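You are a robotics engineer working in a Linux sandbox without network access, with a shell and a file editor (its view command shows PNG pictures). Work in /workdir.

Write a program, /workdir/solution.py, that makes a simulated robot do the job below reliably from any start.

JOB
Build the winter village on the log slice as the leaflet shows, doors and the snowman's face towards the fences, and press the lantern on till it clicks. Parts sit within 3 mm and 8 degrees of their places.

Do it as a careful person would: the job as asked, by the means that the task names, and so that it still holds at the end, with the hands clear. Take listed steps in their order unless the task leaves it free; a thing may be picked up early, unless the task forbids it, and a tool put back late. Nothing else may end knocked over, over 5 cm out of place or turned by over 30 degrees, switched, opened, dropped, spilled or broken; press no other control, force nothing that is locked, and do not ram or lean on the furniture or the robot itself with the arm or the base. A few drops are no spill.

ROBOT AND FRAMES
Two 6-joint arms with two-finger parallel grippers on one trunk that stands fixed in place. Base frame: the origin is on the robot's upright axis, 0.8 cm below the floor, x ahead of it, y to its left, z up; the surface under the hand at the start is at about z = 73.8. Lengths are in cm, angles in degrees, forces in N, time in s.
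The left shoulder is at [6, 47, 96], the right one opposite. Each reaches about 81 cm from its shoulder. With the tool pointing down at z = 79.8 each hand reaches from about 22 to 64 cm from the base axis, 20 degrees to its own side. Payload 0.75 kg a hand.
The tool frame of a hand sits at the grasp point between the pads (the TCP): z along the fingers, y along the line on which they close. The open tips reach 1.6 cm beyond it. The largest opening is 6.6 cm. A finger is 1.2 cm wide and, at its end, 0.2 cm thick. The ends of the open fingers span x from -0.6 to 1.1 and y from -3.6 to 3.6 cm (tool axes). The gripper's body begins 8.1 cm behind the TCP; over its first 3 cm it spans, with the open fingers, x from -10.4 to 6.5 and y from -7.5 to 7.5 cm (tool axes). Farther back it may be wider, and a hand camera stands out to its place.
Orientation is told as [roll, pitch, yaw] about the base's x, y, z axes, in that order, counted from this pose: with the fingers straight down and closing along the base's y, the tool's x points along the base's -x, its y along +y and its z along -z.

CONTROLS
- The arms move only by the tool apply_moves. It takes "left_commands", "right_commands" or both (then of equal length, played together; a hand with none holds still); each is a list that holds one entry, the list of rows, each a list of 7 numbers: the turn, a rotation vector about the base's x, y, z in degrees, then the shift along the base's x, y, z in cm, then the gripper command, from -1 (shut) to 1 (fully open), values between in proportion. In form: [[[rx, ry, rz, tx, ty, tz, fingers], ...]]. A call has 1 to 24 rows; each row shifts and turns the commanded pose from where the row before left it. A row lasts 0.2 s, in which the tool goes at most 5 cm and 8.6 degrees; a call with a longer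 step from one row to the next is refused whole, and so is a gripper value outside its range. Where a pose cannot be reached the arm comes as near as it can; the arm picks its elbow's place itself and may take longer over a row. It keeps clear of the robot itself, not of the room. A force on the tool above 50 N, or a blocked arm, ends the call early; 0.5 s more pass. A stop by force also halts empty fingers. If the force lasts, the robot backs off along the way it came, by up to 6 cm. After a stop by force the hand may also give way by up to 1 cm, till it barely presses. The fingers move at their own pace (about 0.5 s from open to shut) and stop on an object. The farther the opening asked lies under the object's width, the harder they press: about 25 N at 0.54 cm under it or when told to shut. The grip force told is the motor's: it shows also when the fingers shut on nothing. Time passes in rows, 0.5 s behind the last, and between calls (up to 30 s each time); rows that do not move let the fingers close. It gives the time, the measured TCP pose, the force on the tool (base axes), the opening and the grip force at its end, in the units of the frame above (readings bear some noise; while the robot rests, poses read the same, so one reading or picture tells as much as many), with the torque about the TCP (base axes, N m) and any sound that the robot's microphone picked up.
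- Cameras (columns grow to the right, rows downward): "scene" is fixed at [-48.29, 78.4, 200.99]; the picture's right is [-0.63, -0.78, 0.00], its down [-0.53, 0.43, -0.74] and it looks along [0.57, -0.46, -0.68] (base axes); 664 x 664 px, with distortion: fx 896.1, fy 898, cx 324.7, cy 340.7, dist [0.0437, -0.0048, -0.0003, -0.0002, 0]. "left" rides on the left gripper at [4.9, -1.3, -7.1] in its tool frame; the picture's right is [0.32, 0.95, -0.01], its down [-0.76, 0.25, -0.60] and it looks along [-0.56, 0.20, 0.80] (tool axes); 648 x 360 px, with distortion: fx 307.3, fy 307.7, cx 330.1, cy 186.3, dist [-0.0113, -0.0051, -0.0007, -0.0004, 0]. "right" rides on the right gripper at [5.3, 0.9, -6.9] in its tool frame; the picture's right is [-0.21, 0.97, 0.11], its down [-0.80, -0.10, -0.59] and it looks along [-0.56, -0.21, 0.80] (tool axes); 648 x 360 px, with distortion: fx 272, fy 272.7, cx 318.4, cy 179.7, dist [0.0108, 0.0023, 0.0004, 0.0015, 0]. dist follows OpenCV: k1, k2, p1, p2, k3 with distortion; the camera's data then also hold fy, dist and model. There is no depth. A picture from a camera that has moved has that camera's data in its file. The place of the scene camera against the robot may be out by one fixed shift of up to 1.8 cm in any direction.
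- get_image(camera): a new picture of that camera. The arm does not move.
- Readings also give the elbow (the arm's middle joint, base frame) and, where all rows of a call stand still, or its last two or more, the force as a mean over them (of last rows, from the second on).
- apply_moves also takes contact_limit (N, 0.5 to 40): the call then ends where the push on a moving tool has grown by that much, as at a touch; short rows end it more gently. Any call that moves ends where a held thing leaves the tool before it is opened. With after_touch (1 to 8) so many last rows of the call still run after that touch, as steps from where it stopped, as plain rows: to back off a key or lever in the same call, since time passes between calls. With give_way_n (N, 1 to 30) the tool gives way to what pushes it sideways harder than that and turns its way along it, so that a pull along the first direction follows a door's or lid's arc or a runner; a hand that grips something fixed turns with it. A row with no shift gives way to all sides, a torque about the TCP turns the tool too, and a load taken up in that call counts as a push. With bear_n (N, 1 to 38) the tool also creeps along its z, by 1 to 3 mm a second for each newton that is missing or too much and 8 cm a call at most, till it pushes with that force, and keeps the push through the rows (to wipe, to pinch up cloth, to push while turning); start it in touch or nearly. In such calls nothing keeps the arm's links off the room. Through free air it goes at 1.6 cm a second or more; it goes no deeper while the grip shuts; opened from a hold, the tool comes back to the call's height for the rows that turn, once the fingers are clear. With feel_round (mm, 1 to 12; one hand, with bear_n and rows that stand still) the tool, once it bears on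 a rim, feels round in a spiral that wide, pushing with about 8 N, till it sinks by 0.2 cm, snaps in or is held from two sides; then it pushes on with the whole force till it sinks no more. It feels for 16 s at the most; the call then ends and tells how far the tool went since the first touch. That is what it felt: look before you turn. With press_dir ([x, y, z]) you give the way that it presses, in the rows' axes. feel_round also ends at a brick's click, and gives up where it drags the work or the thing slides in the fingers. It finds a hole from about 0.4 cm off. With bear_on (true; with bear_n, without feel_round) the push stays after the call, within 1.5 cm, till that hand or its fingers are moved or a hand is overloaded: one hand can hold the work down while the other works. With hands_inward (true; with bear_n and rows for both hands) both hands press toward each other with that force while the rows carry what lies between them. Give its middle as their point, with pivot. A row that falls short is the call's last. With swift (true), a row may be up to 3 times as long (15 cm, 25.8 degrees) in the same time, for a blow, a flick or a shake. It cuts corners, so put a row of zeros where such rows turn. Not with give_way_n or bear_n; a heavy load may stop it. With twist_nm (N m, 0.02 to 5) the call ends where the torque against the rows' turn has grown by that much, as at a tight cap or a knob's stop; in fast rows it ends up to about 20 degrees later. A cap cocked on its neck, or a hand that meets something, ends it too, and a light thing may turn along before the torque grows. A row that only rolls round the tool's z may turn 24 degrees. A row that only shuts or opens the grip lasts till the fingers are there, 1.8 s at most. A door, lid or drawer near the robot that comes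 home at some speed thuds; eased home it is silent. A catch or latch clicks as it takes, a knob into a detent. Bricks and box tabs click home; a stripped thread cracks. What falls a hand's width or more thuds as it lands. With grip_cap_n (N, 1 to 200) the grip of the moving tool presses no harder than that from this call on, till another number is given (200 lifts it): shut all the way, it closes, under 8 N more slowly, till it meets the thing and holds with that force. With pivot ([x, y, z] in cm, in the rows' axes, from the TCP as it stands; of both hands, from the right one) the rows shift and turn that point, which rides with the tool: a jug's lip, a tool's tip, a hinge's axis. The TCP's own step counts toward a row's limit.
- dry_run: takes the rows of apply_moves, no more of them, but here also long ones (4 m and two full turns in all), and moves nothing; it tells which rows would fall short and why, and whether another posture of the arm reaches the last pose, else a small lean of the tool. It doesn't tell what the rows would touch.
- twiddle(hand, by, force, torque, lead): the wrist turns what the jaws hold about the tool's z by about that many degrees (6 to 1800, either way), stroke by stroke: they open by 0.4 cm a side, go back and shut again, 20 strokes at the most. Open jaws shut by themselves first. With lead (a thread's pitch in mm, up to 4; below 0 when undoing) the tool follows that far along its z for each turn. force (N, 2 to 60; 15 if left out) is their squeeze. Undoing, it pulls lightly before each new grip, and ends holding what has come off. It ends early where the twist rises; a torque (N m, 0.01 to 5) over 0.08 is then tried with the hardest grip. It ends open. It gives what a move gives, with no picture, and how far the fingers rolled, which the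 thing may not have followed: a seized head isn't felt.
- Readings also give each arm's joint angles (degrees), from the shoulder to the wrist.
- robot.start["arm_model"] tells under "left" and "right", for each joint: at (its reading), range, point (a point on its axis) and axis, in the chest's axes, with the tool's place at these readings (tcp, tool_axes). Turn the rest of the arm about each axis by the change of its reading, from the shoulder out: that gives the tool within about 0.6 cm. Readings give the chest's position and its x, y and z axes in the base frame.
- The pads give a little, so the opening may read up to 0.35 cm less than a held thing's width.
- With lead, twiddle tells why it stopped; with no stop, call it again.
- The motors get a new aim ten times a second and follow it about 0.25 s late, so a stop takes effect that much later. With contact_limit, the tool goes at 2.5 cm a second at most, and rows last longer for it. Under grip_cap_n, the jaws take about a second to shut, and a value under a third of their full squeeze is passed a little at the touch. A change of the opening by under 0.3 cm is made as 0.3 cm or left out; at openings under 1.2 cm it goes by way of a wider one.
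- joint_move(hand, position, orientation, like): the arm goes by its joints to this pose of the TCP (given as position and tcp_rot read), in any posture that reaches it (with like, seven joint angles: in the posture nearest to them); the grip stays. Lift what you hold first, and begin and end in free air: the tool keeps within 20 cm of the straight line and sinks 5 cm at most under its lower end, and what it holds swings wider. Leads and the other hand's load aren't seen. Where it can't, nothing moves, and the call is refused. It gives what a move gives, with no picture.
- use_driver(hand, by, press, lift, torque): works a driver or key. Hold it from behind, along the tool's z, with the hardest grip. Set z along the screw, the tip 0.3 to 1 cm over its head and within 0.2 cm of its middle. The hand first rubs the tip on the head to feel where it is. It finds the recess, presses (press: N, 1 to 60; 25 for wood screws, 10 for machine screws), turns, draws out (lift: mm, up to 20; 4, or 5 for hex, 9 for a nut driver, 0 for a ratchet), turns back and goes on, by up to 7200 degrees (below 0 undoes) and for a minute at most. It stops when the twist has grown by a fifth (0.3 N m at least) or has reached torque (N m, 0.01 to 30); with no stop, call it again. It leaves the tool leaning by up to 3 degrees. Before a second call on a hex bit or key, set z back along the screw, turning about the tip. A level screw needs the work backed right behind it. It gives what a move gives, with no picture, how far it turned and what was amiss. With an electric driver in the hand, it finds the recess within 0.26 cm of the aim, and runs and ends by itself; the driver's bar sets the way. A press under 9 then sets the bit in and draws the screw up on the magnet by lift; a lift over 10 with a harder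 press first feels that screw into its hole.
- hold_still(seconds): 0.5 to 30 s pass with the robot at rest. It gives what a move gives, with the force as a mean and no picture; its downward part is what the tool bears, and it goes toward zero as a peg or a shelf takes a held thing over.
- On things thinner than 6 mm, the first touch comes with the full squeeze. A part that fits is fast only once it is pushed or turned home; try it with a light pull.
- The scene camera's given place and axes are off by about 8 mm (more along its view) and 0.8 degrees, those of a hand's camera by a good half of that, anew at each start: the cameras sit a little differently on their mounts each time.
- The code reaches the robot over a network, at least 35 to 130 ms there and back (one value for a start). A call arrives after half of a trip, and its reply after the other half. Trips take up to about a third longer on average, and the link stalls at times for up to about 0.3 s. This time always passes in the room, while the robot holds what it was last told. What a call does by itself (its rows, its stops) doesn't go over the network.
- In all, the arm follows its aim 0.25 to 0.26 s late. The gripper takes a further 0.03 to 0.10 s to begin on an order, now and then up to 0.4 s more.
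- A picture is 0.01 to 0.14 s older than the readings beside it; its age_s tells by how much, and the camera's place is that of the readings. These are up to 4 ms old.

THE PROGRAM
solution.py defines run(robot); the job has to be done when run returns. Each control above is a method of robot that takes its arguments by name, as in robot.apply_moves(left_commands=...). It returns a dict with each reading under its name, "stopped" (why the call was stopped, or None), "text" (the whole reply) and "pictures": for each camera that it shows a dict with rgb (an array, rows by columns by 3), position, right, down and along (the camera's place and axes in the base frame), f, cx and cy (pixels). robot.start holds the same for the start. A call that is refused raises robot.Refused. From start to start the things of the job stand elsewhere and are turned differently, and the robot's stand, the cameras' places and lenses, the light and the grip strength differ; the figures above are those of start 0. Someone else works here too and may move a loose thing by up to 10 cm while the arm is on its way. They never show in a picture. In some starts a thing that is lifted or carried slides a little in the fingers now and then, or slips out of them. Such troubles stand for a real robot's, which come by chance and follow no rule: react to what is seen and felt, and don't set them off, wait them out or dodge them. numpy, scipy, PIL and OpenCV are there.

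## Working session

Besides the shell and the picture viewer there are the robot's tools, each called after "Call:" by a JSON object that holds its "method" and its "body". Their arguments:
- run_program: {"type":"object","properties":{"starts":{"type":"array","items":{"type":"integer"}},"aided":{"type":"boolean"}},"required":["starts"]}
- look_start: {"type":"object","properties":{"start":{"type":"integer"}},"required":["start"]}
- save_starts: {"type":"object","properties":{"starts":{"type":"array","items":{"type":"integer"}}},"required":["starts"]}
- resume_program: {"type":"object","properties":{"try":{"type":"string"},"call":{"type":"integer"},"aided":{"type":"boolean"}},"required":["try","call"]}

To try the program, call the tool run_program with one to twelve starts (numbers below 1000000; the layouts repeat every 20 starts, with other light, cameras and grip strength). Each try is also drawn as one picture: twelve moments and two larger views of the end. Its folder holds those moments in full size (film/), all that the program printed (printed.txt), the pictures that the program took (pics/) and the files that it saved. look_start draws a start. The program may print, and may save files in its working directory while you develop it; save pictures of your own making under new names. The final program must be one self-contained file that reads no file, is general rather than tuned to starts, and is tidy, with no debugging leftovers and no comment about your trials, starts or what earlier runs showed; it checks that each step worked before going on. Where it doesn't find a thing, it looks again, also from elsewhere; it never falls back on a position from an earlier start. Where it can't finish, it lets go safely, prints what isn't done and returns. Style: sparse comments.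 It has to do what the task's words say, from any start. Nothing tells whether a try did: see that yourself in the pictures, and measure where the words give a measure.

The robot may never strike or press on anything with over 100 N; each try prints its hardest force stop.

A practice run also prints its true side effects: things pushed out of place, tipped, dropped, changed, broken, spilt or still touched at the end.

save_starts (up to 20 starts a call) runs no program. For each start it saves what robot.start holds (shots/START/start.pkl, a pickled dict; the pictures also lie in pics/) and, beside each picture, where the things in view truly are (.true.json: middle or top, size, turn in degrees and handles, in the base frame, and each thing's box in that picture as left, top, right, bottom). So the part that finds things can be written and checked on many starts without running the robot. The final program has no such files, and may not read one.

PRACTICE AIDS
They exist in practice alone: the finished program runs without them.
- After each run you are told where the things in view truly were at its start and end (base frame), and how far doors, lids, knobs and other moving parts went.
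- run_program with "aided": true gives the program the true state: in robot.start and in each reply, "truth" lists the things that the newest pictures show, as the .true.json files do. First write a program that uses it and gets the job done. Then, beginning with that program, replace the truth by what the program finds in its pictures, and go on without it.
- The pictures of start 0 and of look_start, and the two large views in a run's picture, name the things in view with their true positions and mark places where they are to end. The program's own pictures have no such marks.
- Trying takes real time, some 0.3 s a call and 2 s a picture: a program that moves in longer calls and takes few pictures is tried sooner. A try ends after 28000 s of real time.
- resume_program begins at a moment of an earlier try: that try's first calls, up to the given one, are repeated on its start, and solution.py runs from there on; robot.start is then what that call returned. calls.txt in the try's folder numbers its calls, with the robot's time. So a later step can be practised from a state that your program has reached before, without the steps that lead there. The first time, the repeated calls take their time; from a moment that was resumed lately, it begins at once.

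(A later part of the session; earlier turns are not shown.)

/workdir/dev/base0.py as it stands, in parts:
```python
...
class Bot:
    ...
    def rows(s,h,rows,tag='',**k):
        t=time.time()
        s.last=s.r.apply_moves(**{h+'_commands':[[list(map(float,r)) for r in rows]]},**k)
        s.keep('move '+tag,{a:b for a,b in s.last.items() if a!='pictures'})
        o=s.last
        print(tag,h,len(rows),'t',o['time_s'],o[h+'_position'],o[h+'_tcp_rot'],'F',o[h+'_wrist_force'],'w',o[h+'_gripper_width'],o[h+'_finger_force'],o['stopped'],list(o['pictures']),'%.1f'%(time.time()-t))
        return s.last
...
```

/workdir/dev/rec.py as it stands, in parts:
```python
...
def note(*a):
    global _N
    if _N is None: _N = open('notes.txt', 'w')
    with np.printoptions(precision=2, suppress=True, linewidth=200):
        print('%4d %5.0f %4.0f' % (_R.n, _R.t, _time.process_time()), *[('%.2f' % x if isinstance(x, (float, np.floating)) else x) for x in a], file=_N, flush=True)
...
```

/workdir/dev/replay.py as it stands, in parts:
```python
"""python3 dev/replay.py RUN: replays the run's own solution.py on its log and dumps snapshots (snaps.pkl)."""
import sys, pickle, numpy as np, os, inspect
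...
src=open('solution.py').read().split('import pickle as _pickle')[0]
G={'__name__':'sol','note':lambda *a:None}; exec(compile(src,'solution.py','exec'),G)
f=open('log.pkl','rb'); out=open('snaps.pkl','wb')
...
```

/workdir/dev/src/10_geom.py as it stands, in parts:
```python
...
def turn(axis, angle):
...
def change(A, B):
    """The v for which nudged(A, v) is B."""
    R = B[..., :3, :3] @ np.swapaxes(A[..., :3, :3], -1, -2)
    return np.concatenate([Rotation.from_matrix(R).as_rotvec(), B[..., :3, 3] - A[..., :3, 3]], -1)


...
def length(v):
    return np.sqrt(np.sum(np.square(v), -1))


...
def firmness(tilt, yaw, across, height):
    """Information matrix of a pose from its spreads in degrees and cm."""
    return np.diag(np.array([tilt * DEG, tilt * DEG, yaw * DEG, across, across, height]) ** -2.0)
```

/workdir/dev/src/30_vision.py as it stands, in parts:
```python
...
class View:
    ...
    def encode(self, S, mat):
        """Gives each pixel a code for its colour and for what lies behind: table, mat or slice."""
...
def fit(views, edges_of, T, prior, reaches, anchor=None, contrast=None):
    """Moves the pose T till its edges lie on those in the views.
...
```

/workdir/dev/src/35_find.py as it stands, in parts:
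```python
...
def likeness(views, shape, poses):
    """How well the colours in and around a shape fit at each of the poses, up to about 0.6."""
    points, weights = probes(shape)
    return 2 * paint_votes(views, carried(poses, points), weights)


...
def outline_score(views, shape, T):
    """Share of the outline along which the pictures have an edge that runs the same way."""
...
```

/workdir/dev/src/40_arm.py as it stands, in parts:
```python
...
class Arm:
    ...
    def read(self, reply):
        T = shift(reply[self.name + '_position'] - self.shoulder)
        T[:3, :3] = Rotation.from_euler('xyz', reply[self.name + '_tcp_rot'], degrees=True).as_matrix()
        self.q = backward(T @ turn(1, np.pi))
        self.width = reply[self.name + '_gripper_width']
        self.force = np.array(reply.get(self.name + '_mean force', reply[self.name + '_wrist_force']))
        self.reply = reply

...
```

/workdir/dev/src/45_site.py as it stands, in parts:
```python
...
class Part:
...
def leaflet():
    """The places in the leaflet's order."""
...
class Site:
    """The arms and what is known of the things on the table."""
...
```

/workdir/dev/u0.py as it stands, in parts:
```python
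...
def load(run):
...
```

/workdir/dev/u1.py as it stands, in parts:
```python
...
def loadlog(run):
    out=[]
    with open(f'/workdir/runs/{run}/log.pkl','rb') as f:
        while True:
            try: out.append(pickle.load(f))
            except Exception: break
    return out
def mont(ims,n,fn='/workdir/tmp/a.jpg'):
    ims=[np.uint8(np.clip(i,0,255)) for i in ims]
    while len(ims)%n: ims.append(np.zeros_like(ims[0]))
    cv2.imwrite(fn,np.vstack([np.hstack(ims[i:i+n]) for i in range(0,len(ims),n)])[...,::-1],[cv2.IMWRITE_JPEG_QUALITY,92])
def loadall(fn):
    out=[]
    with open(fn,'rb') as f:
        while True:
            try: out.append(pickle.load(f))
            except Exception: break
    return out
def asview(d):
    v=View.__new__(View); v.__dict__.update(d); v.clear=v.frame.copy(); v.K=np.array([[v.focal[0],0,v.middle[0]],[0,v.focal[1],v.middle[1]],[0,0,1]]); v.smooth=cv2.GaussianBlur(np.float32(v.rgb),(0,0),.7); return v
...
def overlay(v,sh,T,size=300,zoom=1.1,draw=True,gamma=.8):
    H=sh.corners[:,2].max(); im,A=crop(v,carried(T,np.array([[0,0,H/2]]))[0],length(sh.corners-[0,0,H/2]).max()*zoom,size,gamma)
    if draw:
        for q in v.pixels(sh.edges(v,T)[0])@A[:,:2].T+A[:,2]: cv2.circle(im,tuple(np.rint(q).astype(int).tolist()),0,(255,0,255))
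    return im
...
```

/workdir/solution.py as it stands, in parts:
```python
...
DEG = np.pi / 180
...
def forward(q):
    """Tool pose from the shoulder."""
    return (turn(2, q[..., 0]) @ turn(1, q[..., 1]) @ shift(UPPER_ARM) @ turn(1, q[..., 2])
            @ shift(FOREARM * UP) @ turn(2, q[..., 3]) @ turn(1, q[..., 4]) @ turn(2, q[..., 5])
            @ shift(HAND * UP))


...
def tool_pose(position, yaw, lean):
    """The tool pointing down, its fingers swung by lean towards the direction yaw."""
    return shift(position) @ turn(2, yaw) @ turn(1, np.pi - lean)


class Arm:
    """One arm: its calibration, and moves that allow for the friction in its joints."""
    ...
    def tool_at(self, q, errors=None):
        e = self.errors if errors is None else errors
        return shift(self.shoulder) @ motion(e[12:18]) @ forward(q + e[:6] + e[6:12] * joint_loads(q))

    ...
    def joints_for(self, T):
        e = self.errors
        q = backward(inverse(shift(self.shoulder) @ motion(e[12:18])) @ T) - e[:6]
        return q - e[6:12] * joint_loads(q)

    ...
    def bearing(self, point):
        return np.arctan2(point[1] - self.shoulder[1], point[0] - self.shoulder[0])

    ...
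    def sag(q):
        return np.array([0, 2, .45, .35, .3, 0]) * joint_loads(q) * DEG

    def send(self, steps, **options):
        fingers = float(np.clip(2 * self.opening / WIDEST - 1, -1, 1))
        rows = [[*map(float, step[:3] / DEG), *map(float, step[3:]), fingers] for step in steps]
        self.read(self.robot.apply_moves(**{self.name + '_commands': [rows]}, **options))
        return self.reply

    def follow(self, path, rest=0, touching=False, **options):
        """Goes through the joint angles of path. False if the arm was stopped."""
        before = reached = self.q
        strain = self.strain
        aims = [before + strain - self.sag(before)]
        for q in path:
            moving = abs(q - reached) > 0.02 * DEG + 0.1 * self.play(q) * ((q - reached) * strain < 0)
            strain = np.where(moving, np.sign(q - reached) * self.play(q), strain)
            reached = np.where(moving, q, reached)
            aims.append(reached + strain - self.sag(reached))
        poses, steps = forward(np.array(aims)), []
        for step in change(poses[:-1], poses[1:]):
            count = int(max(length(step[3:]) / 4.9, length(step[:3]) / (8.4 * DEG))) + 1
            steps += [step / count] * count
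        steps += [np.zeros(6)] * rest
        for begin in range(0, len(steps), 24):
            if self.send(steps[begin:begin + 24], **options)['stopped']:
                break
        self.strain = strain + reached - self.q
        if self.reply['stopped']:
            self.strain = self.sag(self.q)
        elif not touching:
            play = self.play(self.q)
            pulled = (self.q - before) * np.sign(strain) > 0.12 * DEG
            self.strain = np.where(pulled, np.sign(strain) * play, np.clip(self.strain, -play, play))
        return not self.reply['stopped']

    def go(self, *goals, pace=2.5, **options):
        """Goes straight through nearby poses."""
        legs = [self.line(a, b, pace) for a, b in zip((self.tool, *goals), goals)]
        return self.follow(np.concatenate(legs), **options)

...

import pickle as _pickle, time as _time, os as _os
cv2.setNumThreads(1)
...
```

```bash
cd /workdir; d=$(ls -d runs/011*); echo $d; cut -c1-220 $d/notes.txt
```

```text
runs/011_start2
   0     0    1 can read True /workdir/runs/011_start2 ['stopped', 'text', 'time_s', 'left_position', 'left_tcp_rot', 'left_wrist_force', 'left_ft_torque', 'left_gripper_width', 'left_finger_force', 'left_joint angles', 
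   2  1091    1 lifted after 0 [-0.58  0.38  3.97] 1.51 [('lamp post', [42.3, 16.3, 78.9], [75.6, 82.2])]
   3  1092    1   down [-0.8   0.4  -0.49] [ 1.84 -1.98  7.68]
   4  1094    1   press [-0.3   0.31 -0.9 ] [ 0.52 -0.72 11.78] 1.51 [-0.02, -0.02, 95.99]
   6  1095    1 lifted after 1 [-0.73  0.74  1.85] 1.51 [('lamp post', [42.3, 16.4, 78.9], [75.6, 82.2])]
   7  1097    1   down [ 0.82 -1.28  0.19] [ 0.97 -0.78  4.7 ]
   8  1098    1   press [-0.6   0.1  -0.49] [-6.97  5.68  6.23] 1.51 [-0.01, -0.01, 95.99]
   9  1099    1   press [-0.6   0.19 -0.59] [-8.09  6.52  8.35] 1.51 [-0.01, -0.01, 95.99]
  11  1101    1 lifted after 2 [-0.62  1.18  3.45] 1.51 [('lamp post', [42.3, 16.4, 78.9], [75.6, 82.2])]
  12  1102    1   down [0.29 0.89 0.  ] [-8.64  7.9   2.26]
  13  1104    1   press [ 0.51 -0.49 -0.1 ] [-5.9   6.46  4.91] 1.51 [-0.01, -0.01, 95.99]
  14  1105    1   press [ 0.31 -0.59 -0.51] [-4.31  3.73  8.73] 1.51 [-0.01, -0.01, 95.99]
  15  1106    1   press [ 0.21 -0.59 -0.7 ] [-5.61  4.96 11.36] 1.51 [-0.01, -0.01, 95.99]
  17  1108    1 lifted after 3 [-1.03  0.18  4.1 ] 1.51 [('lamp post', [42.3, 16.3, 78.9], [75.6, 82.2])]
  18  1110    1   down [-0.01  1.38 -0.28] [-4.33  3.1   4.71]
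  19  1111    1   press [ 0.81  0.5  -0.48] [-4.41  3.27  7.52] 1.51 [-0.01, -0.01, 95.99]
  20  1112    1   press [ 0.1   0.59 -0.59] [-5.28  5.06 11.25] 1.51 [-0.01, -0.01, 95.99]
  21  1114    1   press [-0.01  0.41 -0.71] [-1.64  1.26 13.16] 1.51 [-0.02, -0.02, 95.99]
  22  1115    1   press [-0.51  0.12 -0.91] [-1.24  0.94 15.77] 1.51 [-0.02, -0.02, 95.99]
  24  1117    1 lifted after 4 [ 0.5  -0.06  3.23] 1.51 [('lamp post', [42.4, 16.3, 78.9], [75.6, 82.3])]
  30  1124    1 above [ 0.81  0.24 18.75] 0.84 [('lamp post', [42.3, 16.4, 78.9], [75.6, 82.2])]
  32  1128    1   press [-0.33  0.57 13.57] [-5.61  4.67  8.65] 1.13 [-0.01, -0.02, 95.99]
  33  1129    1   press [-0.43  0.66 13.48] [-6.57  5.34 11.  ] 1.10 [-0.01, -0.02, 95.99]
  34  1130    1   press [ 0.07  0.17 13.37] [ 2.81 -2.89 15.18] 1.10 [-0.02, -0.02, 95.99]
  35  1132    1   press [-0.14  0.87 13.37] [ 2.1  -2.22 17.42] 1.10 [-0.02, -0.02, 95.99]
  36  1133    1   press [-0.24  0.58 13.35] [ 1.73 -1.6  19.92] 1.10 [-0.02, -0.02, 95.99]
  37  1134    1   press [-0.34  0.39 13.15] [ 2.57 -2.62 23.16] 1.10 [-0.03, -0.02, 95.99]
  38  1136    1   press [-0.44  0.39 13.15] [-3.16  1.89 23.22] 1.10 [-0.03, -0.02, 95.99]
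  39  1137    1   SAYS heard: snap
  39  1137    1   press [-0.54  0.4  12.16] [ 0.03 -0.52 26.24] 1.10 [-0.03, -0.02, 95.99]
  40  1138    1   press [-0.64  0.5  12.16] [-2.65  1.47 29.89] 1.10 [-0.04, -0.03, 95.99]
  41  1140    1   press [-0.23  0.68 12.07] [-2.67  0.38 33.29] 1.10 [-0.04, -0.03, 95.99]
  42  1141    1   press [-0.43  0.88 12.08] [-6.32  4.58 34.16] 1.10 [-0.04, -0.03, 95.99]
  43  1142    1   press [-0.43  0.78 12.08] [-0.31 -0.13 35.96] 1.10 [-0.04, -0.03, 95.99]
  44  1142    1 pressed [-0.53  0.49 12.05] 1.10 [('lamp post', [42.3, 16.5, 78.9], [75.5, 82.2])]
  45  1144    1   SAYS stopped in row 3 (left hand): the held thing left the tool; the commanded pose is now the measured one
  50  1151    1 lifted after top press [ 3.15 -0.88 10.51] 1.51 [('lamp post', [42.4, 16.4, 78.9], [75.6, 82.3])]
```

```bash
cd /workdir && cat >> dev/u1.py <<'E'
class FakeArm: pass
def loadsnaps(run):
    S=loadall(f'runs/{run}/snaps.pkl'); tb=pickle.load(open(f'runs/{run}/tables.pkl','rb')); arms={}
    for n in tb: a=arms[n]=FakeArm(); a.name=n; a.tables={None:tb[n]}; a.load=None
    for s in S: s['A']=arms[s['arm']]
    return {s['n']:s for s in S}
def snapview(s):
    if 'v' not in s:
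        v=s['v']=asview(s['view']); v.clear=s['view']['clear']; v.arm=s['A']; v.encode(s['slice'],s['mat']); v.tables=v.arm.tables
    return s['v']
def snapsite(s):
    site=Site.__new__(Site); site.slice,site.mat=s['slice'],s['mat']; site.parts=[Part(*p) for p in s['parts']]; site.places=leaflet(); site.arms=[]; return site
E
grep -n track runs/010_start0/notes.txt | awk '{for(i=1;i<=NF;i++) if($i=="score" && $(i+1)<0.5) print}' | cut -c1-70 | tail -n 12; grep -n track runs/010_start6/notes.txt | awk '{for(i=1;i<=NF;i++) if($i=="score" && $(i+1)<0.5) print}' | cut -c1-70
```

```text
109: 250   454   21    track fence met 0.68 score 0.32 [ 0.39  0.83 -0
116: 279   510   24    track fence met 0.43 score 0.37 [ 0.12  0.05  0
139: 327   591   27    track fence met 0.62 score 0.00 [ 0.26  1.03  0
161: 373   668   30    track fence met 0.59 score 0.12 [ 0.47  0.71  0
221: 453   810   34    track fence met 0.63 score 0.02 [ 0.35  0.33  0
243: 503   905   37    track fence met 0.70 score 0.24 [-0.19 -0.09 -0
305: 654  1158   44    track church met 0.70 score 0.08 [-0.32 -0.21 -
311: 678  1211   48    track church met 0.38 score 0.00 [ 0.04 -0.09  
317: 704  1265   51    track church met 0.39 score 0.00 [-0.16 -0.01  
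323: 730  1318   54    track church met 0.35 score 0.45 [-0.18 -0.04  
368: 809  1467   58    track spire met 0.00 score 0.00 [-0.   -0.    0
437: 927  1662   66    track snowman head met 0.63 score 0.09 [ 1.46 -
28: 118   215   15    track fence met 0.83 score 0.27 [ 0.01  0.01 -0.
33: 179   320   18    track fence met 0.83 score 0.37 [ 0.02  0.06  0.
37: 194   347   19    track fence met 0.83 score 0.36 [ 0.01  0.07  0.
41: 209   374   20    track fence met 0.79 score 0.30 [-0.02  0.   -0.
62: 246   431   22    track fence met 0.66 score 0.00 [ 0.49  0.62  0.
317: 606  1069   41    track cottage met 0.31 score 0.28 [-0.2  -1.87 
362: 700  1225   47    track tower met 0.77 score 0.42 [ 0.15  0.32  0
370: 728  1279   49    track tower met 0.75 score 0.00 [-0.09 -0.2  -0
378: 756  1324   51    track tower met 0.77 score 0.00 [ 0.01  0.04  0
386: 774  1348   52    track tower met 0.80 score 0.00 [ 0.08 -0.13  0
```

```bash
cd /workdir && python3 - <<'E'
exec(open('dev/u1.py').read())
ims=[]
for run,ns in (('010_start0',(131,133,652,654,925,927)),('010_start6',(118,244,246,728)),('010_start2',(494,552))):
    S=loadsnaps(run)
    for n in ns:
        s=S[n]; v=snapview(s); site=snapsite(s); p=site.parts[s['part']]
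        T,_,met=fit([v],p.shape.edges,p.pose,firmness(2,5,.15,.15),[5,3,2,2])
        print(run,n,p.name,'met %.2f outline %.2f like %.2f'%(met,outline_score([v],p.shape,T),likeness([v],p.shape,T)))
        ims+=[overlay(v,p.shape,T,250,1.3,False,1),overlay(v,p.shape,T,250,1.3,True,1)]
mont(ims,6)
E
```

```text
010_start0 131 fence met 0.71 outline 0.43 like 0.14
010_start0 133 fence met 0.65 outline 0.46 like -0.01
010_start0 652 church met 0.56 outline 0.60 like 0.23
010_start0 654 church met 0.80 outline 0.66 like 0.00
010_start0 925 snowman head met 0.52 outline 0.41 like 0.08
010_start0 927 snowman head met 0.69 outline 0.51 like 0.04
010_start6 118 fence met 0.72 outline 0.72 like 0.35
010_start6 244 fence met 0.58 outline 0.43 like 0.26
010_start6 246 fence met 0.70 outline 0.44 like -0.03
010_start6 728 tower met 0.80 outline 0.71 like -0.00
010_start2 494 snowman head met 0.71 outline 0.45 like 0.08
010_start2 552 snowman head met 0.62 outline 0.38 like -0.02
```

View /workdir/tmp/a.jpg

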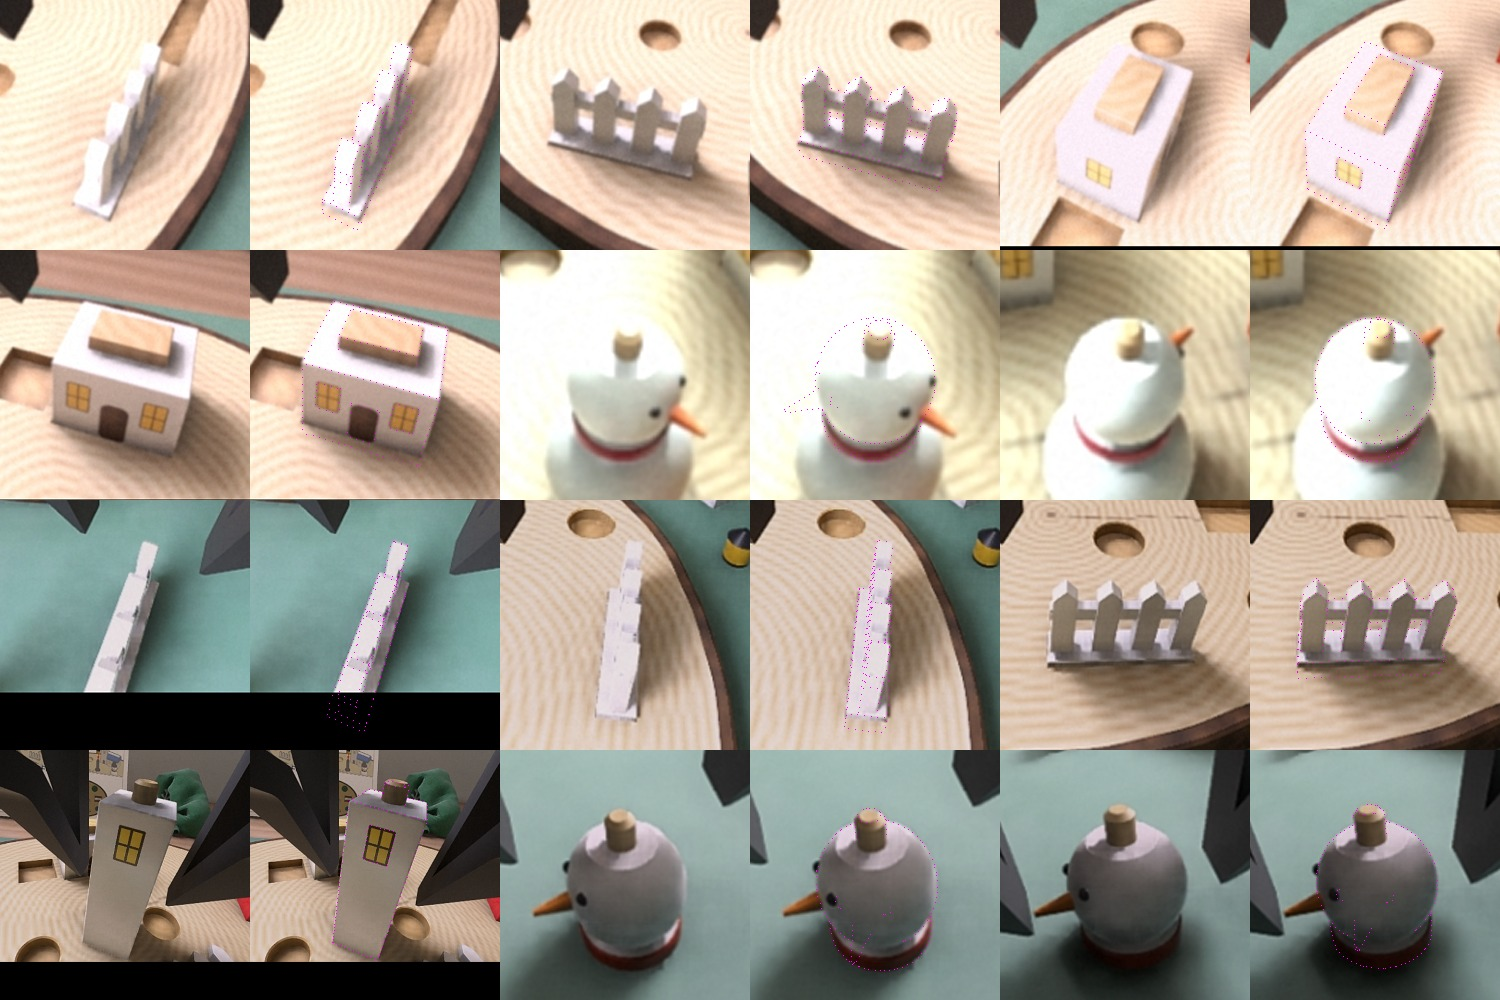

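```bash
cd /workdir && cat > dev/moves.py <<'E'
"""python3 dev/moves.py RUN: replays and dumps every follow() with its joint data."""
import sys, pickle, numpy as np, os, inspect
run=sys.argv[1]; os.chdir(f'/workdir/runs/{run}')
src=open('solution.py').read().split('import pickle as _pickle')[0].replace("        poses, steps = forward(np.array(aims)), []","        self.aims = np.array(aims); poses, steps = forward(np.array(aims)), []")
G={'__name__':'sol','note':lambda *a:None}; exec(compile(src,'solution.py','exec'),G)
f=open('log.pkl','rb'); out=[]
class Refused(Exception): pass
class Rb:
    Refused=Refused; n=0
    def __init__(s): s.start=pickle.load(f)[2]
    def __getattr__(s,name):
        def call(**k):
            nm,kk,o=pickle.load(f); Rb.n+=1; return o
        return call
_f=G['Arm'].follow
def follow(a,path,rest=0,touching=False,**k):
    q0,s0=a.q,a.strain; r=_f(a,path,rest,touching,**k)
    out.append(dict(n=Rb.n,arm=a.name,where=[fr.function for fr in inspect.stack(0)[1:-2]],q0=q0,s0=s0,path=path,aims=a.aims,q1=a.q,s1=a.strain,touching=touching,rest=rest,err=G['change'](a.tool_at(path[-1]),a.tool)))
    return r
G['Arm'].follow=follow
try: G['run'](Rb())
except EOFError: pass
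pickle.dump(out,open('moves.pkl','wb'))
E
(python3 dev/moves.py 010_start0; python3 dev/moves.py 010_start6) & python3 dev/moves.py 010_start2; wait; python3 - <<'E'
exec(open('dev/u1.py').read())
M=pickle.load(open('runs/010_start2/moves.pkl','rb'))
for m in M:
    if 229<=m['n']<=256:
        print(m['n'],'T' if m['touching'] else ' ',len(m['path']),'s0',m['s0'][:3]/DEG,'want',(m['path'][-1]-m['q0'])[[0,1,2,4]]/DEG,'cmd',(m['aims'][-1]-m['aims'][0])[:3]/DEG,'got',(m['q1']-m['q0'])[[0,1,2,4]]/DEG,'err',m['err'][3:]*10)
print(m['q0']/DEG)
E
```

```text
not done: ['snowman head', 'hat', 'lantern', 'fir', 'fir', 'spruce', 'spruce']
not done: ['fence', 'fence', 'church', 'blue roof', 'snowman head', 'hat', 'lamp post', 'lantern', 'fir', 'fir', 'spruce', 'spruce']
not done: ['fence', 'fence', 'cottage', 'tower', 'brown roof', 'blue roof', 'spire', 'snowman body', 'snowman head', 'hat', 'lamp post', 'lantern', 'fir', 'fir', 'spruce', 'spruce']
229   3 s0 [-0.14  1.23  0.35] want [-0.   -1.18 -0.18  1.35] cmd [ 0.   -3.63 -0.88] got [-0.05 -0.87 -0.5   1.57] err [ 0.69 -0.99 -1.59]
230   2 s0 [-0.09 -1.23 -0.35] want [-0.01 -2.28 -0.71  2.97] cmd [ 0.   -2.26 -0.72] got [-0.02 -2.13 -0.94  2.97] err [ 0.7   0.46 -0.22]
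232   8 s0 [-0.07 -1.23 -0.36] want [ 16.98  12.08 -29.1   13.68] cmd [ 17.2   14.44 -29.14] got [ 17.24  12.48 -30.51  14.49] err [-1.26  3.15  3.36]
234   6 s0 [ 0.14  1.29 -0.37] want [ -0.69  -5.03  16.41 -14.51] cmd [-0.97 -7.55 17.15] got [ -0.91  -4.95  16.46 -14.2 ] err [ 1.01 -2.78 -1.39]
236   2 s0 [-0.14 -1.27  0.37] want [ 0.26 -0.26  2.33 -2.53] cmd [ 0.54 -0.25  2.33] got [ 0.07 -0.47  2.83 -2.83] err [ 0.25 -1.15 -0.25]
238 T 12 s0 [ 0.14 -1.27  0.36] want [ 0.17 -0.37  2.58 -2.15] cmd [0.18 2.18 2.58] got [ 0.48 -0.53  2.38 -2.42] err [-0.77  3.65  3.02]
239 T 23 s0 [-0.16  1.42  0.56] want [-0.3   0.76 -1.    0.86] cmd [-0.29 -1.94 -1.2 ] got [-0.1   0.42 -1.13  0.41] err [0.88 3.21 4.68]
240   4 s0 [-0.34 -0.93  0.49] want [-0.18  0.55 -7.11  7.37] cmd [ 0.03  2.74 -7.98] got [ 0.02  0.13 -6.02  6.21] err [-0.17  0.07 -1.23]
242   3 s0 [-0.14  1.28 -0.37] want [-0.11  0.22  2.22 -1.99] cmd [-0.11  0.23  2.96] got [ 0.06  0.44  2.6  -2.13] err [-2.71 -0.15 -4.39]
244   1 s0 [-0.14  1.27  0.37] want [-0.17 -0.37  1.87 -1.96] cmd [-0.17 -2.91  1.87] got [-0.08 -0.8   1.68 -1.6 ] err [-0.26  1.3   5.45]
246 T 18 s0 [-0.14 -1.27  0.37] want [-0.05 -0.33  3.63 -2.95] cmd [-0.04  2.22  3.63] got [-0.24 -0.21  2.61 -2.64] err [3.14 2.35 4.6 ]
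247 T 23 s0 [0.06 1.15 1.38] want [ 0.2   0.6  -0.4   0.38] cmd [-0.   -1.82 -1.42] got [ 0.44  0.95 -1.8   1.02] err [-0.03  4.86  3.89]
248   4 s0 [-0.38 -1.62  1.76] want [-0.22 -0.01 -6.1   6.4 ] cmd [ 0.03  2.87 -8.23] got [-0.29  0.65 -6.82  6.09] err [ 2.44  1.42 -2.66]
250   3 s0 [-0.14  1.28 -0.37] want [-0.   -0.35  2.91 -1.98] cmd [ 0.   -2.9   3.65] got [ 0.05 -0.25  2.38 -1.23] err [-0.4  -0.24  1.33]
252   2 s0 [-0.14 -1.28  0.37] want [ 0.   -0.12  2.52 -2.58] cmd [ 0.   -0.11  2.52] got [ 0.06 -0.13  1.73 -1.86] err [0.33 1.41 4.09]
254 T 18 s0 [-0.14 -1.27  0.37] want [ 0.04 -0.89  4.35 -3.04] cmd [0.32 1.67 4.36] got [ 0.24 -1.27  5.56 -4.27] err [-1.98  0.59 -1.95]
255 T 8 s0 [-0.06  1.65 -0.84] want [ -0.13   6.91 -13.73  11.31] cmd [ -0.21   6.49 -13.25] got [ -0.04   5.83 -11.99  10.42] err [-1.67 -0.73  2.25]
[  -8.91   22.31   96.15    6.09   64.07 -117.4 ]
```

```bash
cd /workdir && python3 - <<'E'
exec(open('dev/u1.py').read())
for run in (0,2,6):
  M=pickle.load(open(f'runs/010_start{run}/moves.pkl','rb'))
  for a in ('left','right'):
    U=[m for m in M if m['arm']==a and not m['touching'] and m['where'][0]=='go' and m['rest']]
    E=np.array([m['q1']-m['path'][-1] for m in U])/DEG; X=np.array([m['err'][3:]*10 for m in U])
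    rev=np.array([np.sign(m['s0'])!=np.sign(m['path'][-1]-m['q0']) for m in U]); d=np.array([m['path'][-1]-m['q0'] for m in U])/DEG; big=abs(d)>.3
    print(run,a,len(U),'rms q',np.sqrt((E**2).mean(0)),'xyz',np.sqrt((X**2).mean(0)))
    print('    cont mean',np.array([(E*np.sign(d))[~rev[:,j]&big[:,j],j].mean() for j in range(6)]),'sd',np.array([(E*np.sign(d))[~rev[:,j]&big[:,j],j].std() for j in range(6)]))
    print('    rev  mean',np.array([(E*np.sign(d))[rev[:,j]&big[:,j],j].mean() for j in range(6)]),'sd',np.array([(E*np.sign(d))[rev[:,j]&big[:,j],j].std() for j in range(6)]))
M=pickle.load(open(f'runs/010_start2/moves.pkl','rb'))
for m in M:
    if m['arm']=='right' and not m['touching'] and m['where'][0]=='go' and m['rest']: print(m['n'],m['where'][1],len(m['path']),m['q0'][1:3]/DEG,'want',(m['path'][-1]-m['q0'])[[1,2,4]]/DEG,'e',(m['q1']-m['path'][-1])[[1,2,4]]/DEG)
E
```

```text
0 left 54 rms q [0.1  0.25 0.32 0.2  0.31 0.26] xyz [0.86 0.78 1.65]
    cont mean [ 0.04  0.05 -0.06  0.11 -0.1   0.13] sd [0.12 0.24 0.33 0.27 0.3  0.27]
    rev  mean [ 0.    0.1  -0.17 -0.08 -0.2  -0.1 ] sd [0.17 0.28 0.31 0.33 0.24 0.3 ]
0 right 28 rms q [0.08 0.22 0.44 0.16 0.35 0.19] xyz [1.08 0.94 1.45]
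    cont mean [  nan -0.07  0.17 -0.02  0.13  0.04] sd [ nan 0.21 0.38 0.11 0.32 0.17]
    rev  mean [-0.05 -0.04 -0.06 -0.13 -0.24 -0.26] sd [0.   0.   0.52 0.06 0.33 0.19]
2 left 49 rms q [0.15 0.33 0.65 0.19 0.4  0.29] xyz [1.14 1.59 2.47]
    cont mean [ 0.01  0.04 -0.06  0.1  -0.06  0.02] sd [0.13 0.33 0.45 0.21 0.35 0.38]
    rev  mean [ 0.11  0.03  0.27 -0.18 -0.06  0.06] sd [0.14 0.34 0.84 0.22 0.38 0.22]
2 right 30 rms q [0.12 0.21 0.4  0.22 0.35 0.31] xyz [1.06 0.91 1.74]
    cont mean [-0.03  0.05 -0.12 -0.03 -0.06  0.13] sd [0.05 0.22 0.39 0.23 0.32 0.29]
    rev  mean [ 0.29  0.12  0.13 -0.32 -0.19 -0.17] sd [0.06 0.19 0.52 0.26 0.4  0.32]
6 left 27 rms q [0.06 0.28 0.52 0.26 0.45 0.32] xyz [0.68 0.77 1.57]
    cont mean [  nan  0.14  0.2   0.16 -0.19  0.09] sd [ nan 0.27 0.55 0.24 0.44 0.3 ]
    rev  mean [ 0.06 -0.17 -0.12 -0.1  -0.12 -0.1 ] sd [0.   0.18 0.4  0.15 0.35 0.33]
6 right 64 rms q [0.12 0.35 0.41 0.19 0.42 0.24] xyz [1.28 0.79 3.14]
    cont mean [ 0.03 -0.01  0.01 -0.01 -0.14 -0.01] sd [0.1  0.44 0.38 0.2  0.28 0.25]
    rev  mean [-0.01 -0.07 -0.04 -0.03 -0.34 -0.14] sd [0.09 0.2  0.44 0.18 0.48 0.21]
224 pick 4 [45.67 64.18] want [ 3.19 -0.14 -2.5 ] e [-0.16  0.2  -0.36]
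226 pick 3 [48.71 64.2 ] want [ 2.1   0.07 -1.7 ] e [ 0.07  0.11 -0.18]
234 insert 6 [60.82 31.73] want [ -5.03  16.41 -14.51] e [0.07 0.05 0.31]
236 insert 2 [55.83 48.23] want [-0.26  2.33 -2.53] e [-0.21  0.5  -0.3 ]
242 insert 3 [55.53 45.98] want [ 0.22  2.22 -1.99] e [ 0.21  0.38 -0.14]
244 insert 1 [56.07 48.45] want [-0.37  1.87 -1.96] e [-0.43 -0.19  0.36]
250 insert 3 [56.64 44.23] want [-0.35  2.91 -1.98] e [ 0.1  -0.53  0.75]
252 insert 2 [56.43 46.52] want [-0.12  2.52 -2.58] e [-0.   -0.79  0.72]
334 pick 4 [46.16 66.31] want [ 3.35  0.38 -3.56] e [-0.3   0.72 -0.43]
336 pick 3 [49.22 67.35] want [ 2.41 -0.72 -1.55] e [-0.1  -0.07  0.4 ]
338 pick 1 [51.54 66.55] want [ 0.15  0.08 -0.45] e [-0.09  0.22 -0.4 ]
346 insert 5 [56.53 38.34] want [ 1.05  2.59 -3.49] e [ 0.13 -0.47  0.51]
348 insert 2 [57.69 40.49] want [ 0.58  1.03 -1.59] e [ 0.05  0.16 -0.25]
355 insert 3 [56.4  40.28] want [ 0.84  1.34 -2.09] e [ 0.21 -0.68  0.42]
357 insert 2 [57.25 41.36] want [ 0.7   0.81 -1.27] e [ 0.07 -0.16  0.12]
398 pick 4 [28.82 96.82] want [ 5.2  -0.67 -4.21] e [ 0.12  0.25 -0.14]
400 pick 3 [34.14 96.36] want [ 2.51 -0.52 -1.78] e [ 0.46 -0.58  0.42]
402 pick 1 [37.1  95.26] want [-0.24  0.14  0.18] e [-0.04  0.23 -0.22]
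409 set_down 5 [32.48 98.21] want [ 2.25  0.29 -2.57] e [-0.11  0.14  0.09]
457 pick 4 [35.36 89.32] want [ 4.15 -0.47 -3.57] e [ 0.4  -0.36  0.19]
459 pick 3 [39.84 88.57] want [ 2.02  0.28 -2.37] e [ 0.01 -0.12 -0.09]
468 insert 5 [59.46 40.7 ] want [ 3.91 -3.79  1.87] e [ 0.6  -1.02  0.56]
470 insert 2 [63.99 35.83] want [-0.08  1.9  -1.89] e [0.06 0.01 0.08]
477 insert 3 [58.32 46.56] want [ 1.01  0.61 -1.14] e [ 0.12 -0.56  0.45]
479 insert 3 [59.44 46.62] want [ 0.54  1.32 -1.51] e [ 0.16 -0.44  0.29]
493 pick 3 [ 28.92 102.63] want [ 3.73  0.2  -3.4 ] e [-0.11  0.08 -0.11]
521 pick 4 [ 28.78 102.32] want [ 3.89  0.48 -3.85] e [-0.01  0.01  0.23]
549 pick 3 [ 28.86 102.76] want [ 3.82  0.05 -3.41] e [-0.12 -0.1   0.39]
551 pick 3 [ 32.53 102.81] want [ 2.79 -0.1  -2.32] e [ 0.02  0.02 -0.14]
579 pick 4 [ 29.68 100.99] want [ 3.66  0.42 -3.76] e [-0.16  0.11  0.06]<stdin>:9: RuntimeWarning: Mean of empty slice.
numpy/_core/_methods.py:144: RuntimeWarning: invalid value encountered in scalar divide
  ret = ret.dtype.type(ret / rcount)
numpy/_core/_methods.py:222: RuntimeWarning: Degrees of freedom <= 0 for slice
  ret = _var(a, axis=axis, dtype=dtype, out=out, ddof=ddof,
numpy/_core/_methods.py:180: RuntimeWarning: invalid value encountered in divide
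  arrmean = um.true_divide(arrmean, div, out=arrmean,
numpy/_core/_methods.py:214: RuntimeWarning: invalid value encountered in scalar divide
  ret = ret.dtype.type(ret / rcount)
```

```bash
cd /workdir && python3 - <<'E'
exec(open('dev/u1.py').read())
A=[];P=[]
for run in (0,2,6):
  M=pickle.load(open(f'runs/010_start{run}/moves.pkl','rb'))
  for i,m in enumerate(M):
    m['run']=run
    T=forward(m['aims']); st=change(T[:-1],T[1:]); m['last']=length(st[-1,3:]); m['tot']=length(st[:,3:]).sum(); m['lastrot']=length(st[-1,:3])/DEG
    R_=turn(2,m['q1'][0])[:3,:3]; m['e']=np.r_[m['err'][:3]@R_/DEG,m['err'][3:]@R_*10]
    if not m['touching']:
        A.append(m)
        if i and not M[i-1]['touching'] and M[i-1]['arm']==m['arm']: P.append((M[i-1],m))
print('corr consecutive',np.array([np.corrcoef([a['e'][k] for a,b in P],[b['e'][k] for a,b in P])[0,1] for k in range(6)]))
def rob(U): E=np.array([m['e'] for m in U]); return '%3d'%len(U),np.median(E,0),1.48*np.median(abs(E-np.median(E,0)),0)
import collections
G=collections.defaultdict(list)
for m in A: G[(tuple(m['where'][:2]),m['rest'],min(len(m['path']),5))].append(m)
for k,U in sorted(G.items()):
    if len(U)>8: print(k,*rob(U),'last %.1f tot %.1f'%(np.median([m['last'] for m in U]),np.median([m['tot'] for m in U])))
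E
sed -n 1,200p dev/exp3.py | grep -n -i -A22 'def fine\|def steps\|landing' | head -60
```

```text
corr consecutive [-0.14 -0.11 -0.33 -0.3  -0.35 -0.37]
(('go', 'insert'), 0, 5)  30 [ 0.01 -0.05 -0.07  0.15  0.18 -0.93] [0.22 0.37 0.21 0.98 0.77 2.7 ] last 0.6 tot 4.5
(('go', 'insert'), 1, 2)  50 [-0.01  0.04  0.03 -0.11  0.05  0.06] [0.15 0.24 0.15 1.07 0.79 1.15] last 0.6 tot 1.2
(('go', 'insert'), 1, 3)  50 [-0.05  0.05 -0.03  0.15  0.02  0.68] [0.12 0.21 0.23 0.85 0.71 1.24] last 0.5 tot 3.1
(('go', 'insert'), 1, 5)  31 [-0.02  0.17  0.07 -0.64 -0.12 -0.4 ] [0.11 0.23 0.16 1.12 1.04 1.65] last 0.5 tot 2.9
(('go', 'pick'), 0, 2)  38 [-0.03 -0.   -0.01 -0.13 -0.04 -0.05] [0.08 0.13 0.14 0.82 0.31 0.77] last 1.3 tot 2.5
(('go', 'pick'), 0, 3)  38 [ 0.02 -0.11  0.01  0.56  0.03 -0.5 ] [0.11 0.31 0.13 1.04 0.58 1.54] last 0.4 tot 3.4
(('go', 'pick'), 1, 1)  15 [-0.    0.05 -0.03 -0.3  -0.29 -0.61] [0.12 0.24 0.17 0.97 0.94 1.07] last 0.7 tot 0.7
(('go', 'pick'), 1, 3)  47 [-0.01  0.07  0.03  0.01  0.01 -0.06] [0.16 0.2  0.17 0.95 0.61 1.05] last 0.5 tot 2.0
(('go', 'pick'), 1, 4)  37 [-0.02  0.07 -0.01 -0.05 -0.12 -0.46] [0.15 0.16 0.2  0.98 0.67 1.2 ] last 0.5 tot 3.7
(('go', 'withdraw'), 0, 2)  13 [-0.04 -0.14 -0.05  0.93  0.05 -0.64] [0.11 0.21 0.21 1.59 0.28 1.1 ] last 1.0 tot 2.7
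(('go', 'withdraw'), 0, 3)  22 [-0.06 -0.2  -0.01  0.63 -0.16 -0.04] [0.1  0.2  0.3  1.2  0.58 2.42] last 1.2 tot 4.8
(('go', 'withdraw'), 0, 4)  13 [-0.08 -0.25 -0.13  0.69 -1.2   1.48] [0.39 0.26 0.27 1.86 1.5  2.59] last 1.1 tot 6.7
(('travel', 'insert'), 1, 5)  30 [-0.03  0.05  0.   -0.    0.01  0.27] [0.19 0.16 0.27 0.53 0.63 1.58] last 0.0 tot 24.5
(('travel', 'look_at'), 1, 5) 686 [-0.01  0.01  0.02 -0.08  0.   -0.1 ] [0.21 0.23 0.21 1.   0.86 1.16] last 0.0 tot 10.0
(('travel', 'park'), 1, 5)  51 [ 0.02 -0.08 -0.01  0.47  0.11  0.29] [0.13 0.19 0.18 1.17 1.06 1.57] last 0.0 tot 49.1
(('travel', 'pick'), 1, 5)  56 [ 0.03  0.09  0.03 -0.69 -0.07  0.1 ] [0.21 0.18 0.23 1.34 0.91 1.11] last 0.0 tot 23.5
```

```bash
cd /workdir && python3 - <<'E'
exec(open('dev/u1.py').read())
import collections
G=collections.defaultdict(list)
for run in ['009_start1','009_start9','009_start14','009_start13','009_start18']:
    L=loadlog(run); last={}
    for i,(nm,k,o) in enumerate(L):
        if nm=='apply_moves' and isinstance(o,dict):
            a='left' if 'left_commands' in k else 'right'; rows=np.array(k[a+'_commands'][0]); p=np.array(o[a+'_position'])
            if a in last:
                tot=length(rows[:,3:6]).sum(); G[(0 if tot==0 else .15 if tot<.15 else .3 if tot<.3 else .6 if tot<.6 else 1.5 if tot<1.5 else 9)].append((p-last[a]-rows[:,3:6].sum(0))*10)
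            for b in ('left','right'):
                if b!=a and b in last: G[-1].append((np.array(o[b+'_position'])-last[b])*10)
                last[b]=np.array(o[b+'_position'])
for k in sorted(G): print(k,len(G[k]),np.sqrt(np.mean(np.square(G[k]),0)),np.median(np.abs(G[k]),0))
print(np.array(G[.15])[:30].T)
E
grep -n "def run" -A48 dev/exp3.py
```

```text
-1 672 [0.02 0.02 0.02] [0. 0. 0.]
0 57 [0.35 0.38 0.36] [0.1 0.1 0.1]
0.3 150 [0.85 0.72 2.13] [0.5  0.41 1.7 ]
0.6 123 [0.86 0.99 2.37] [0.53 0.52 2.7 ]
1.5 81 [1.96 1.62 6.9 ] [1.29 1.07 5.78]
9 261 [ 3.06  2.97 14.51] [1.97 1.47 7.85]
[]
5:def run(robot):
6-    site = Site(robot); calibrate(site); V = look_over_mat(site)
7-    _pickle.dump((site.slice, [dict(rgb=v.rgb, frame=v.clear, focal=v.focal, middle=v.middle, pose=v.pose, arm=v.arm.name, survey=v in V) for v in site.views]), open('views.pkl', 'wb'))
8-    arm = site.arms[0]; S = site.slice; out = []
9-    c = carried(S, np.array([[-.6, -2, 0]]))[0]
10-    T = next(T for T in (tool_pose(c, arm.bearing(c), l * DEG) @ shift([-.43, 0, -1.6]) for l in range(0, 45, 5)) if arm.reaches(shift([3, -3, 8]) @ T))
11-    arm.opening = 0; site.travel(arm, shift(5 * UP) @ T); arm.cmd = arm.q + arm.strain - arm.sag(arm.q)
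12-    w = np.array([1, 2, -1.5, 1, 1, 1]) * DEG
13-    for step, n, rows in ((.15, 6, 1), (-.15, 12, 1), (.15, 12, 1), (-.6, 4, 3), (.6, 4, 3), (-.6, 4, 1), (.6, 3, 1)):
14-        for k in range(n):
15-            raw(arm, np.tile(w * step / rows, (rows, 1))); out.append(('hyst', step, arm.cmd, arm.q, arm.force))
16-        raw(arm, np.zeros((3, 6))); out.append(('hyst', 0, arm.cmd, arm.q, arm.force))
17-    arm.strain = np.sign(w) * arm.play(arm.q)
18-    arm.follow(arm.line(arm.tool, shift(1 * UP) @ T, 1)); arm.follow(arm.line(arm.tool, shift(.5 * UP) @ T, .3))
19-    for k in range(14):
20-        arm.send([np.r_[0, 0, 0, 0, 0, -.15]] * 2 + [np.zeros(6)] * 2); d = change(T, arm.tool); note('press', .5 - .3 * (k + 1), d[:3] / DEG, d[3:] @ turn(2, arm.bearing(c))[:3, :3], arm.force); out.append(('press', k, arm.q, arm.q, arm.force))
21-    arm.send([np.r_[0, 0, 0, 0, 0, 1.2]] * 3); arm.follow(arm.line(arm.tool, shift(6 * UP) @ T))
22-    c = carried(S, np.array([[3.5, -1.8, -.5]]))[0]; T[:3, 3] = c - T[:3, :3] @ [.43, 0, 1.6]
23-    site.travel(arm, shift(2 * UP) @ T); arm.follow(arm.line(arm.tool, T, .5))
24-    for k in range(10):
25-        arm.send([np.r_[0, 0, 0, -.2 * np.cos(arm.bearing(c)), -.2 * np.sin(arm.bearing(c)), 0]] * 2 + [np.zeros(6)] * 2); d = change(T, arm.tool); note('drag', -.4 * (k + 1), d[:3] / DEG, d[3:] @ turn(2, arm.bearing(c))[:3, :3], arm.force)
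26-    arm.follow(arm.line(arm.tool, shift(6 * UP) @ arm.tool))
27-    v = site.look_at(arm, S[:3, 3], 26, 0, 0); M, _, met = find_slice(v, S); d = change(S, M); note('log moved', met, d[:3] / DEG, d[3:])
28-    _pickle.dump(out, open('hyst.pkl', 'wb')); site.park(arm)
```

```bash
cd /workdir && python3 - <<'E'
exec(open('dev/u1.py').read())
for run in ['009_start1','009_start9']:
    H=[h for h in pickle.load(open(f'runs/{run}/hyst.pkl','rb')) if h[0]=='hyst']
    for h in H[:7]+H[20:33]: print(h[1],(h[3]-h[2])/DEG)
    print()
E
sed -n 1,4p dev/exp3.py
```

```text
0.15 [ 0.06  0.34  0.26  0.33 -0.09 -0.37]
0.15 [-0.11  0.15  0.55  0.18 -0.4  -0.53]
0.15 [-0.06  0.34  0.64 -0.06 -0.1  -0.46]
0.15 [-0.13  0.21  1.    0.05  0.04 -0.48]
0.15 [-0.1   0.18  1.07 -0.11 -0.02 -0.65]
0.15 [-0.11  0.24  1.15 -0.06 -0.17 -0.28]
0 [-0.11  0.24  1.15 -0.06 -0.17 -0.28]
0.15 [ 0.05  2.84  0.27  0.3  -0.01 -0.44]
0.15 [-0.1   2.51  0.61  0.24 -0.24 -0.54]
0.15 [-0.13  2.24  0.74  0.19 -0.33 -0.63]
0.15 [-0.15  1.91  0.51  0.02  0.31 -0.76]
0.15 [-0.09  1.57  0.7  -0.2   0.15 -0.57]
0.15 [-0.02  1.32  0.83 -0.27  0.06 -0.05]
0.15 [-0.1   1.08  0.69  0.02  0.14 -0.28]
0.15 [-0.02  0.73  0.98 -0.16 -0.12 -0.28]
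0.15 [-0.16  0.48  0.6   0.01  0.3  -0.4 ]
0.15 [-0.11  0.31  0.75  0.05  0.1  -0.45]
0.15 [-0.05  0.19  0.88 -0.03 -0.12 -0.44]
0.15 [-0.1   0.66  0.32 -0.02  0.45 -0.49]
0 [-0.09  0.67  0.29 -0.02  0.46 -0.48]

0.15 [-0.17  0.12  0.29  0.1  -0.28 -0.31]
0.15 [-0.03 -0.01  0.57 -0.03 -0.56 -0.19]
0.15 [-0.03  0.29  0.66 -0.15 -0.39 -0.09]
0.15 [-0.1   0.23  0.78 -0.07 -0.38 -0.25]
0.15 [-0.01  0.09  0.96 -0.2  -0.56 -0.16]
0.15 [-0.1   0.27  0.76 -0.12 -0.37 -0.33]
0 [-0.1   0.32  0.7  -0.12 -0.26 -0.23]
0.15 [ 0.02  2.17  0.72  0.09 -0.38 -0.17]
0.15 [-0.12  1.87  0.94 -0.05 -0.62 -0.32]
0.15 [-0.16  1.64  0.7   0.02 -0.28 -0.34]
0.15 [-0.15  1.31  0.8  -0.13 -0.38 -0.43]
0.15 [-0.13  0.98  0.71  0.08 -0.4  -0.26]
0.15 [-0.05  0.7   0.73 -0.06 -0.37 -0.17]
0.15 [-0.17  0.45  0.68  0.12 -0.3  -0.33]
0.15 [-0.2   0.13  0.93 -0.04 -0.44 -0.55]
0.15 [-0.12  0.28  0.9  -0.03 -0.53 -0.03]
0.15 [-0.08  0.12  1.   -0.17 -0.6   0.  ]
0.15 [-0.15  0.24  0.88 -0.19 -0.43 -0.1 ]
0.15 [-0.21  0.18  1.03 -0.   -0.55 -0.3 ]
0 [-0.2   0.29  0.94  0.01 -0.38 -0.19]


def raw(arm, dqs, rest=0):
    qs = arm.cmd + np.r_[np.zeros((1, 6)), np.cumsum(dqs, 0)]; P = forward(qs); arm.cmd = qs[-1]
    arm.send(list(change(P[:-1], P[1:])) + [np.zeros(6)] * rest)
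```

```bash
cd /workdir && cat > dev/exp5.py <<'E'


def raw(arm, dqs, rest=0):
    qs = arm.cmd + np.r_[np.zeros((1, 6)), np.cumsum(dqs, 0)]; P = forward(qs); arm.cmd = qs[-1]
    arm.send(list(change(P[:-1], P[1:])) + [np.zeros(6)] * rest)
def run(robot):
    arm = Arm(robot, 'left'); out = []
    T = tool_pose([42, 14, 98], arm.bearing([42, 14]), 0)
    w = np.array([1, 1.3, -1.5, 1.3, 1.3, 1]) * DEG
    w = w / length(change(forward(arm.joints_for(T)), forward(arm.joints_for(T) + w))[3:])
    arm.go(T); arm.cmd = arm.q + arm.strain - arm.sag(arm.q); home = arm.cmd
    for step, n, rows in ((.03, 24, 1), (.06, 20, 1), (.12, 20, 1), (.25, 20, 1), (.5, 16, 1), (1, 12, 1), (.25, 16, 6), (1, 12, 6)):
        raw(arm, np.tile((home - w * (step * n / 2 + 3) - arm.cmd) / 5, (5, 1))); raw(arm, [w * 1.5] * 2)
        E = []
        for k in range(n):
            raw(arm, np.tile(w * step / rows, (rows, 1))); E.append(np.r_[change(forward(arm.cmd), forward(arm.q)) / ([DEG] * 3 + [.1] * 3), (arm.q - arm.cmd) / DEG])
        E = np.array(E); out.append((step, rows, E))
        note(step, rows, np.diff(E[2:], axis=0).std(0))
    _pickle.dump(out, open('hyst.pkl', 'wb'))
E
cat dev/src/*.py dev/exp5.py dev/rec.py > solution.py
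```

```text
(no output)
```

Call:
{"method": "run_program", "body": {"starts": [2], "aided": true}}

```text
start 2: the program ran to its end; ended at 157 s after 157 calls; force stops 0; side effects: none; picture: runs/012_start2/film.png
truly, at the start (base frame, cm): log slice middle [44.1, 12.2, 75.2], turned -86.0 degrees; white church middle [58.2, 31.2, 76.6], turned 6.0 degrees; white tower middle [34.9, 41.7, 78.6], turned -20.0 degrees; red cottage middle [54.3, -15.0, 76.3], turned -120.0 degrees; blue church roof middle [48.5, 34.1, 75.5], turned -50.0 degrees; brown cottage roof middle [45.5, -16.1, 75.5], turned 76.0 degrees; blue spire middle [45.7, -25.4, 76.5], turned -5.0 degrees; tall green fir middle [39.3, 44.5, 78.4], turned -158.0 degrees; tall green fir middle [54.8, -23.5, 78.4], turned 104.0 degrees; small teal spruce middle [58.8, 40.4, 77.4], turned -131.0 degrees; small teal spruce middle [48.5, 44.2, 77.4], turned -6.0 degrees; snowman body middle [38.8, -21.2, 76.4], turned -92.0 degrees; snowman head middle [36.5, -15.6, 75.6], turned -55.0 degrees; top hat middle [32.1, -21.3, 74.9], turned 74.0 degrees; lamp post middle [40.8, 34.8, 76.5], turned 46.0 degrees; short picket fence middle [33.0, 33.8, 76.1], turned 150.0 degrees
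truly, at the end (base frame, cm): log slice middle [44.1, 12.2, 75.2], turned -86.0 degrees; white church middle [58.2, 31.2, 76.6], turned 6.0 degrees; white tower middle [34.9, 41.7, 78.6], turned -20.0 degrees; red cottage middle [54.3, -15.0, 76.3], turned -120.0 degrees; blue church roof middle [48.5, 34.1, 75.5], turned -50.0 degrees; brown cottage roof middle [45.5, -16.1, 75.5], turned 76.0 degrees; blue spire middle [45.7, -25.4, 76.5], turned -5.0 degrees; tall green fir middle [39.3, 44.5, 78.4], turned -158.0 degrees; tall green fir middle [54.8, -23.5, 78.4], turned 104.0 degrees; small teal spruce middle [58.8, 40.4, 77.4], turned -131.0 degrees; small teal spruce middle [48.5, 44.2, 77.4], turned -6.0 degrees; snowman body middle [38.8, -21.2, 76.4], turned -92.0 degrees; snowman head middle [36.5, -15.6, 75.6], turned -55.0 degrees; top hat middle [32.1, -21.3, 74.9], turned 74.0 degrees; lamp post middle [40.8, 34.8, 76.5], turned 46.0 degrees; short picket fence middle [33.0, 33.8, 76.1], turned 150.0 degrees
```

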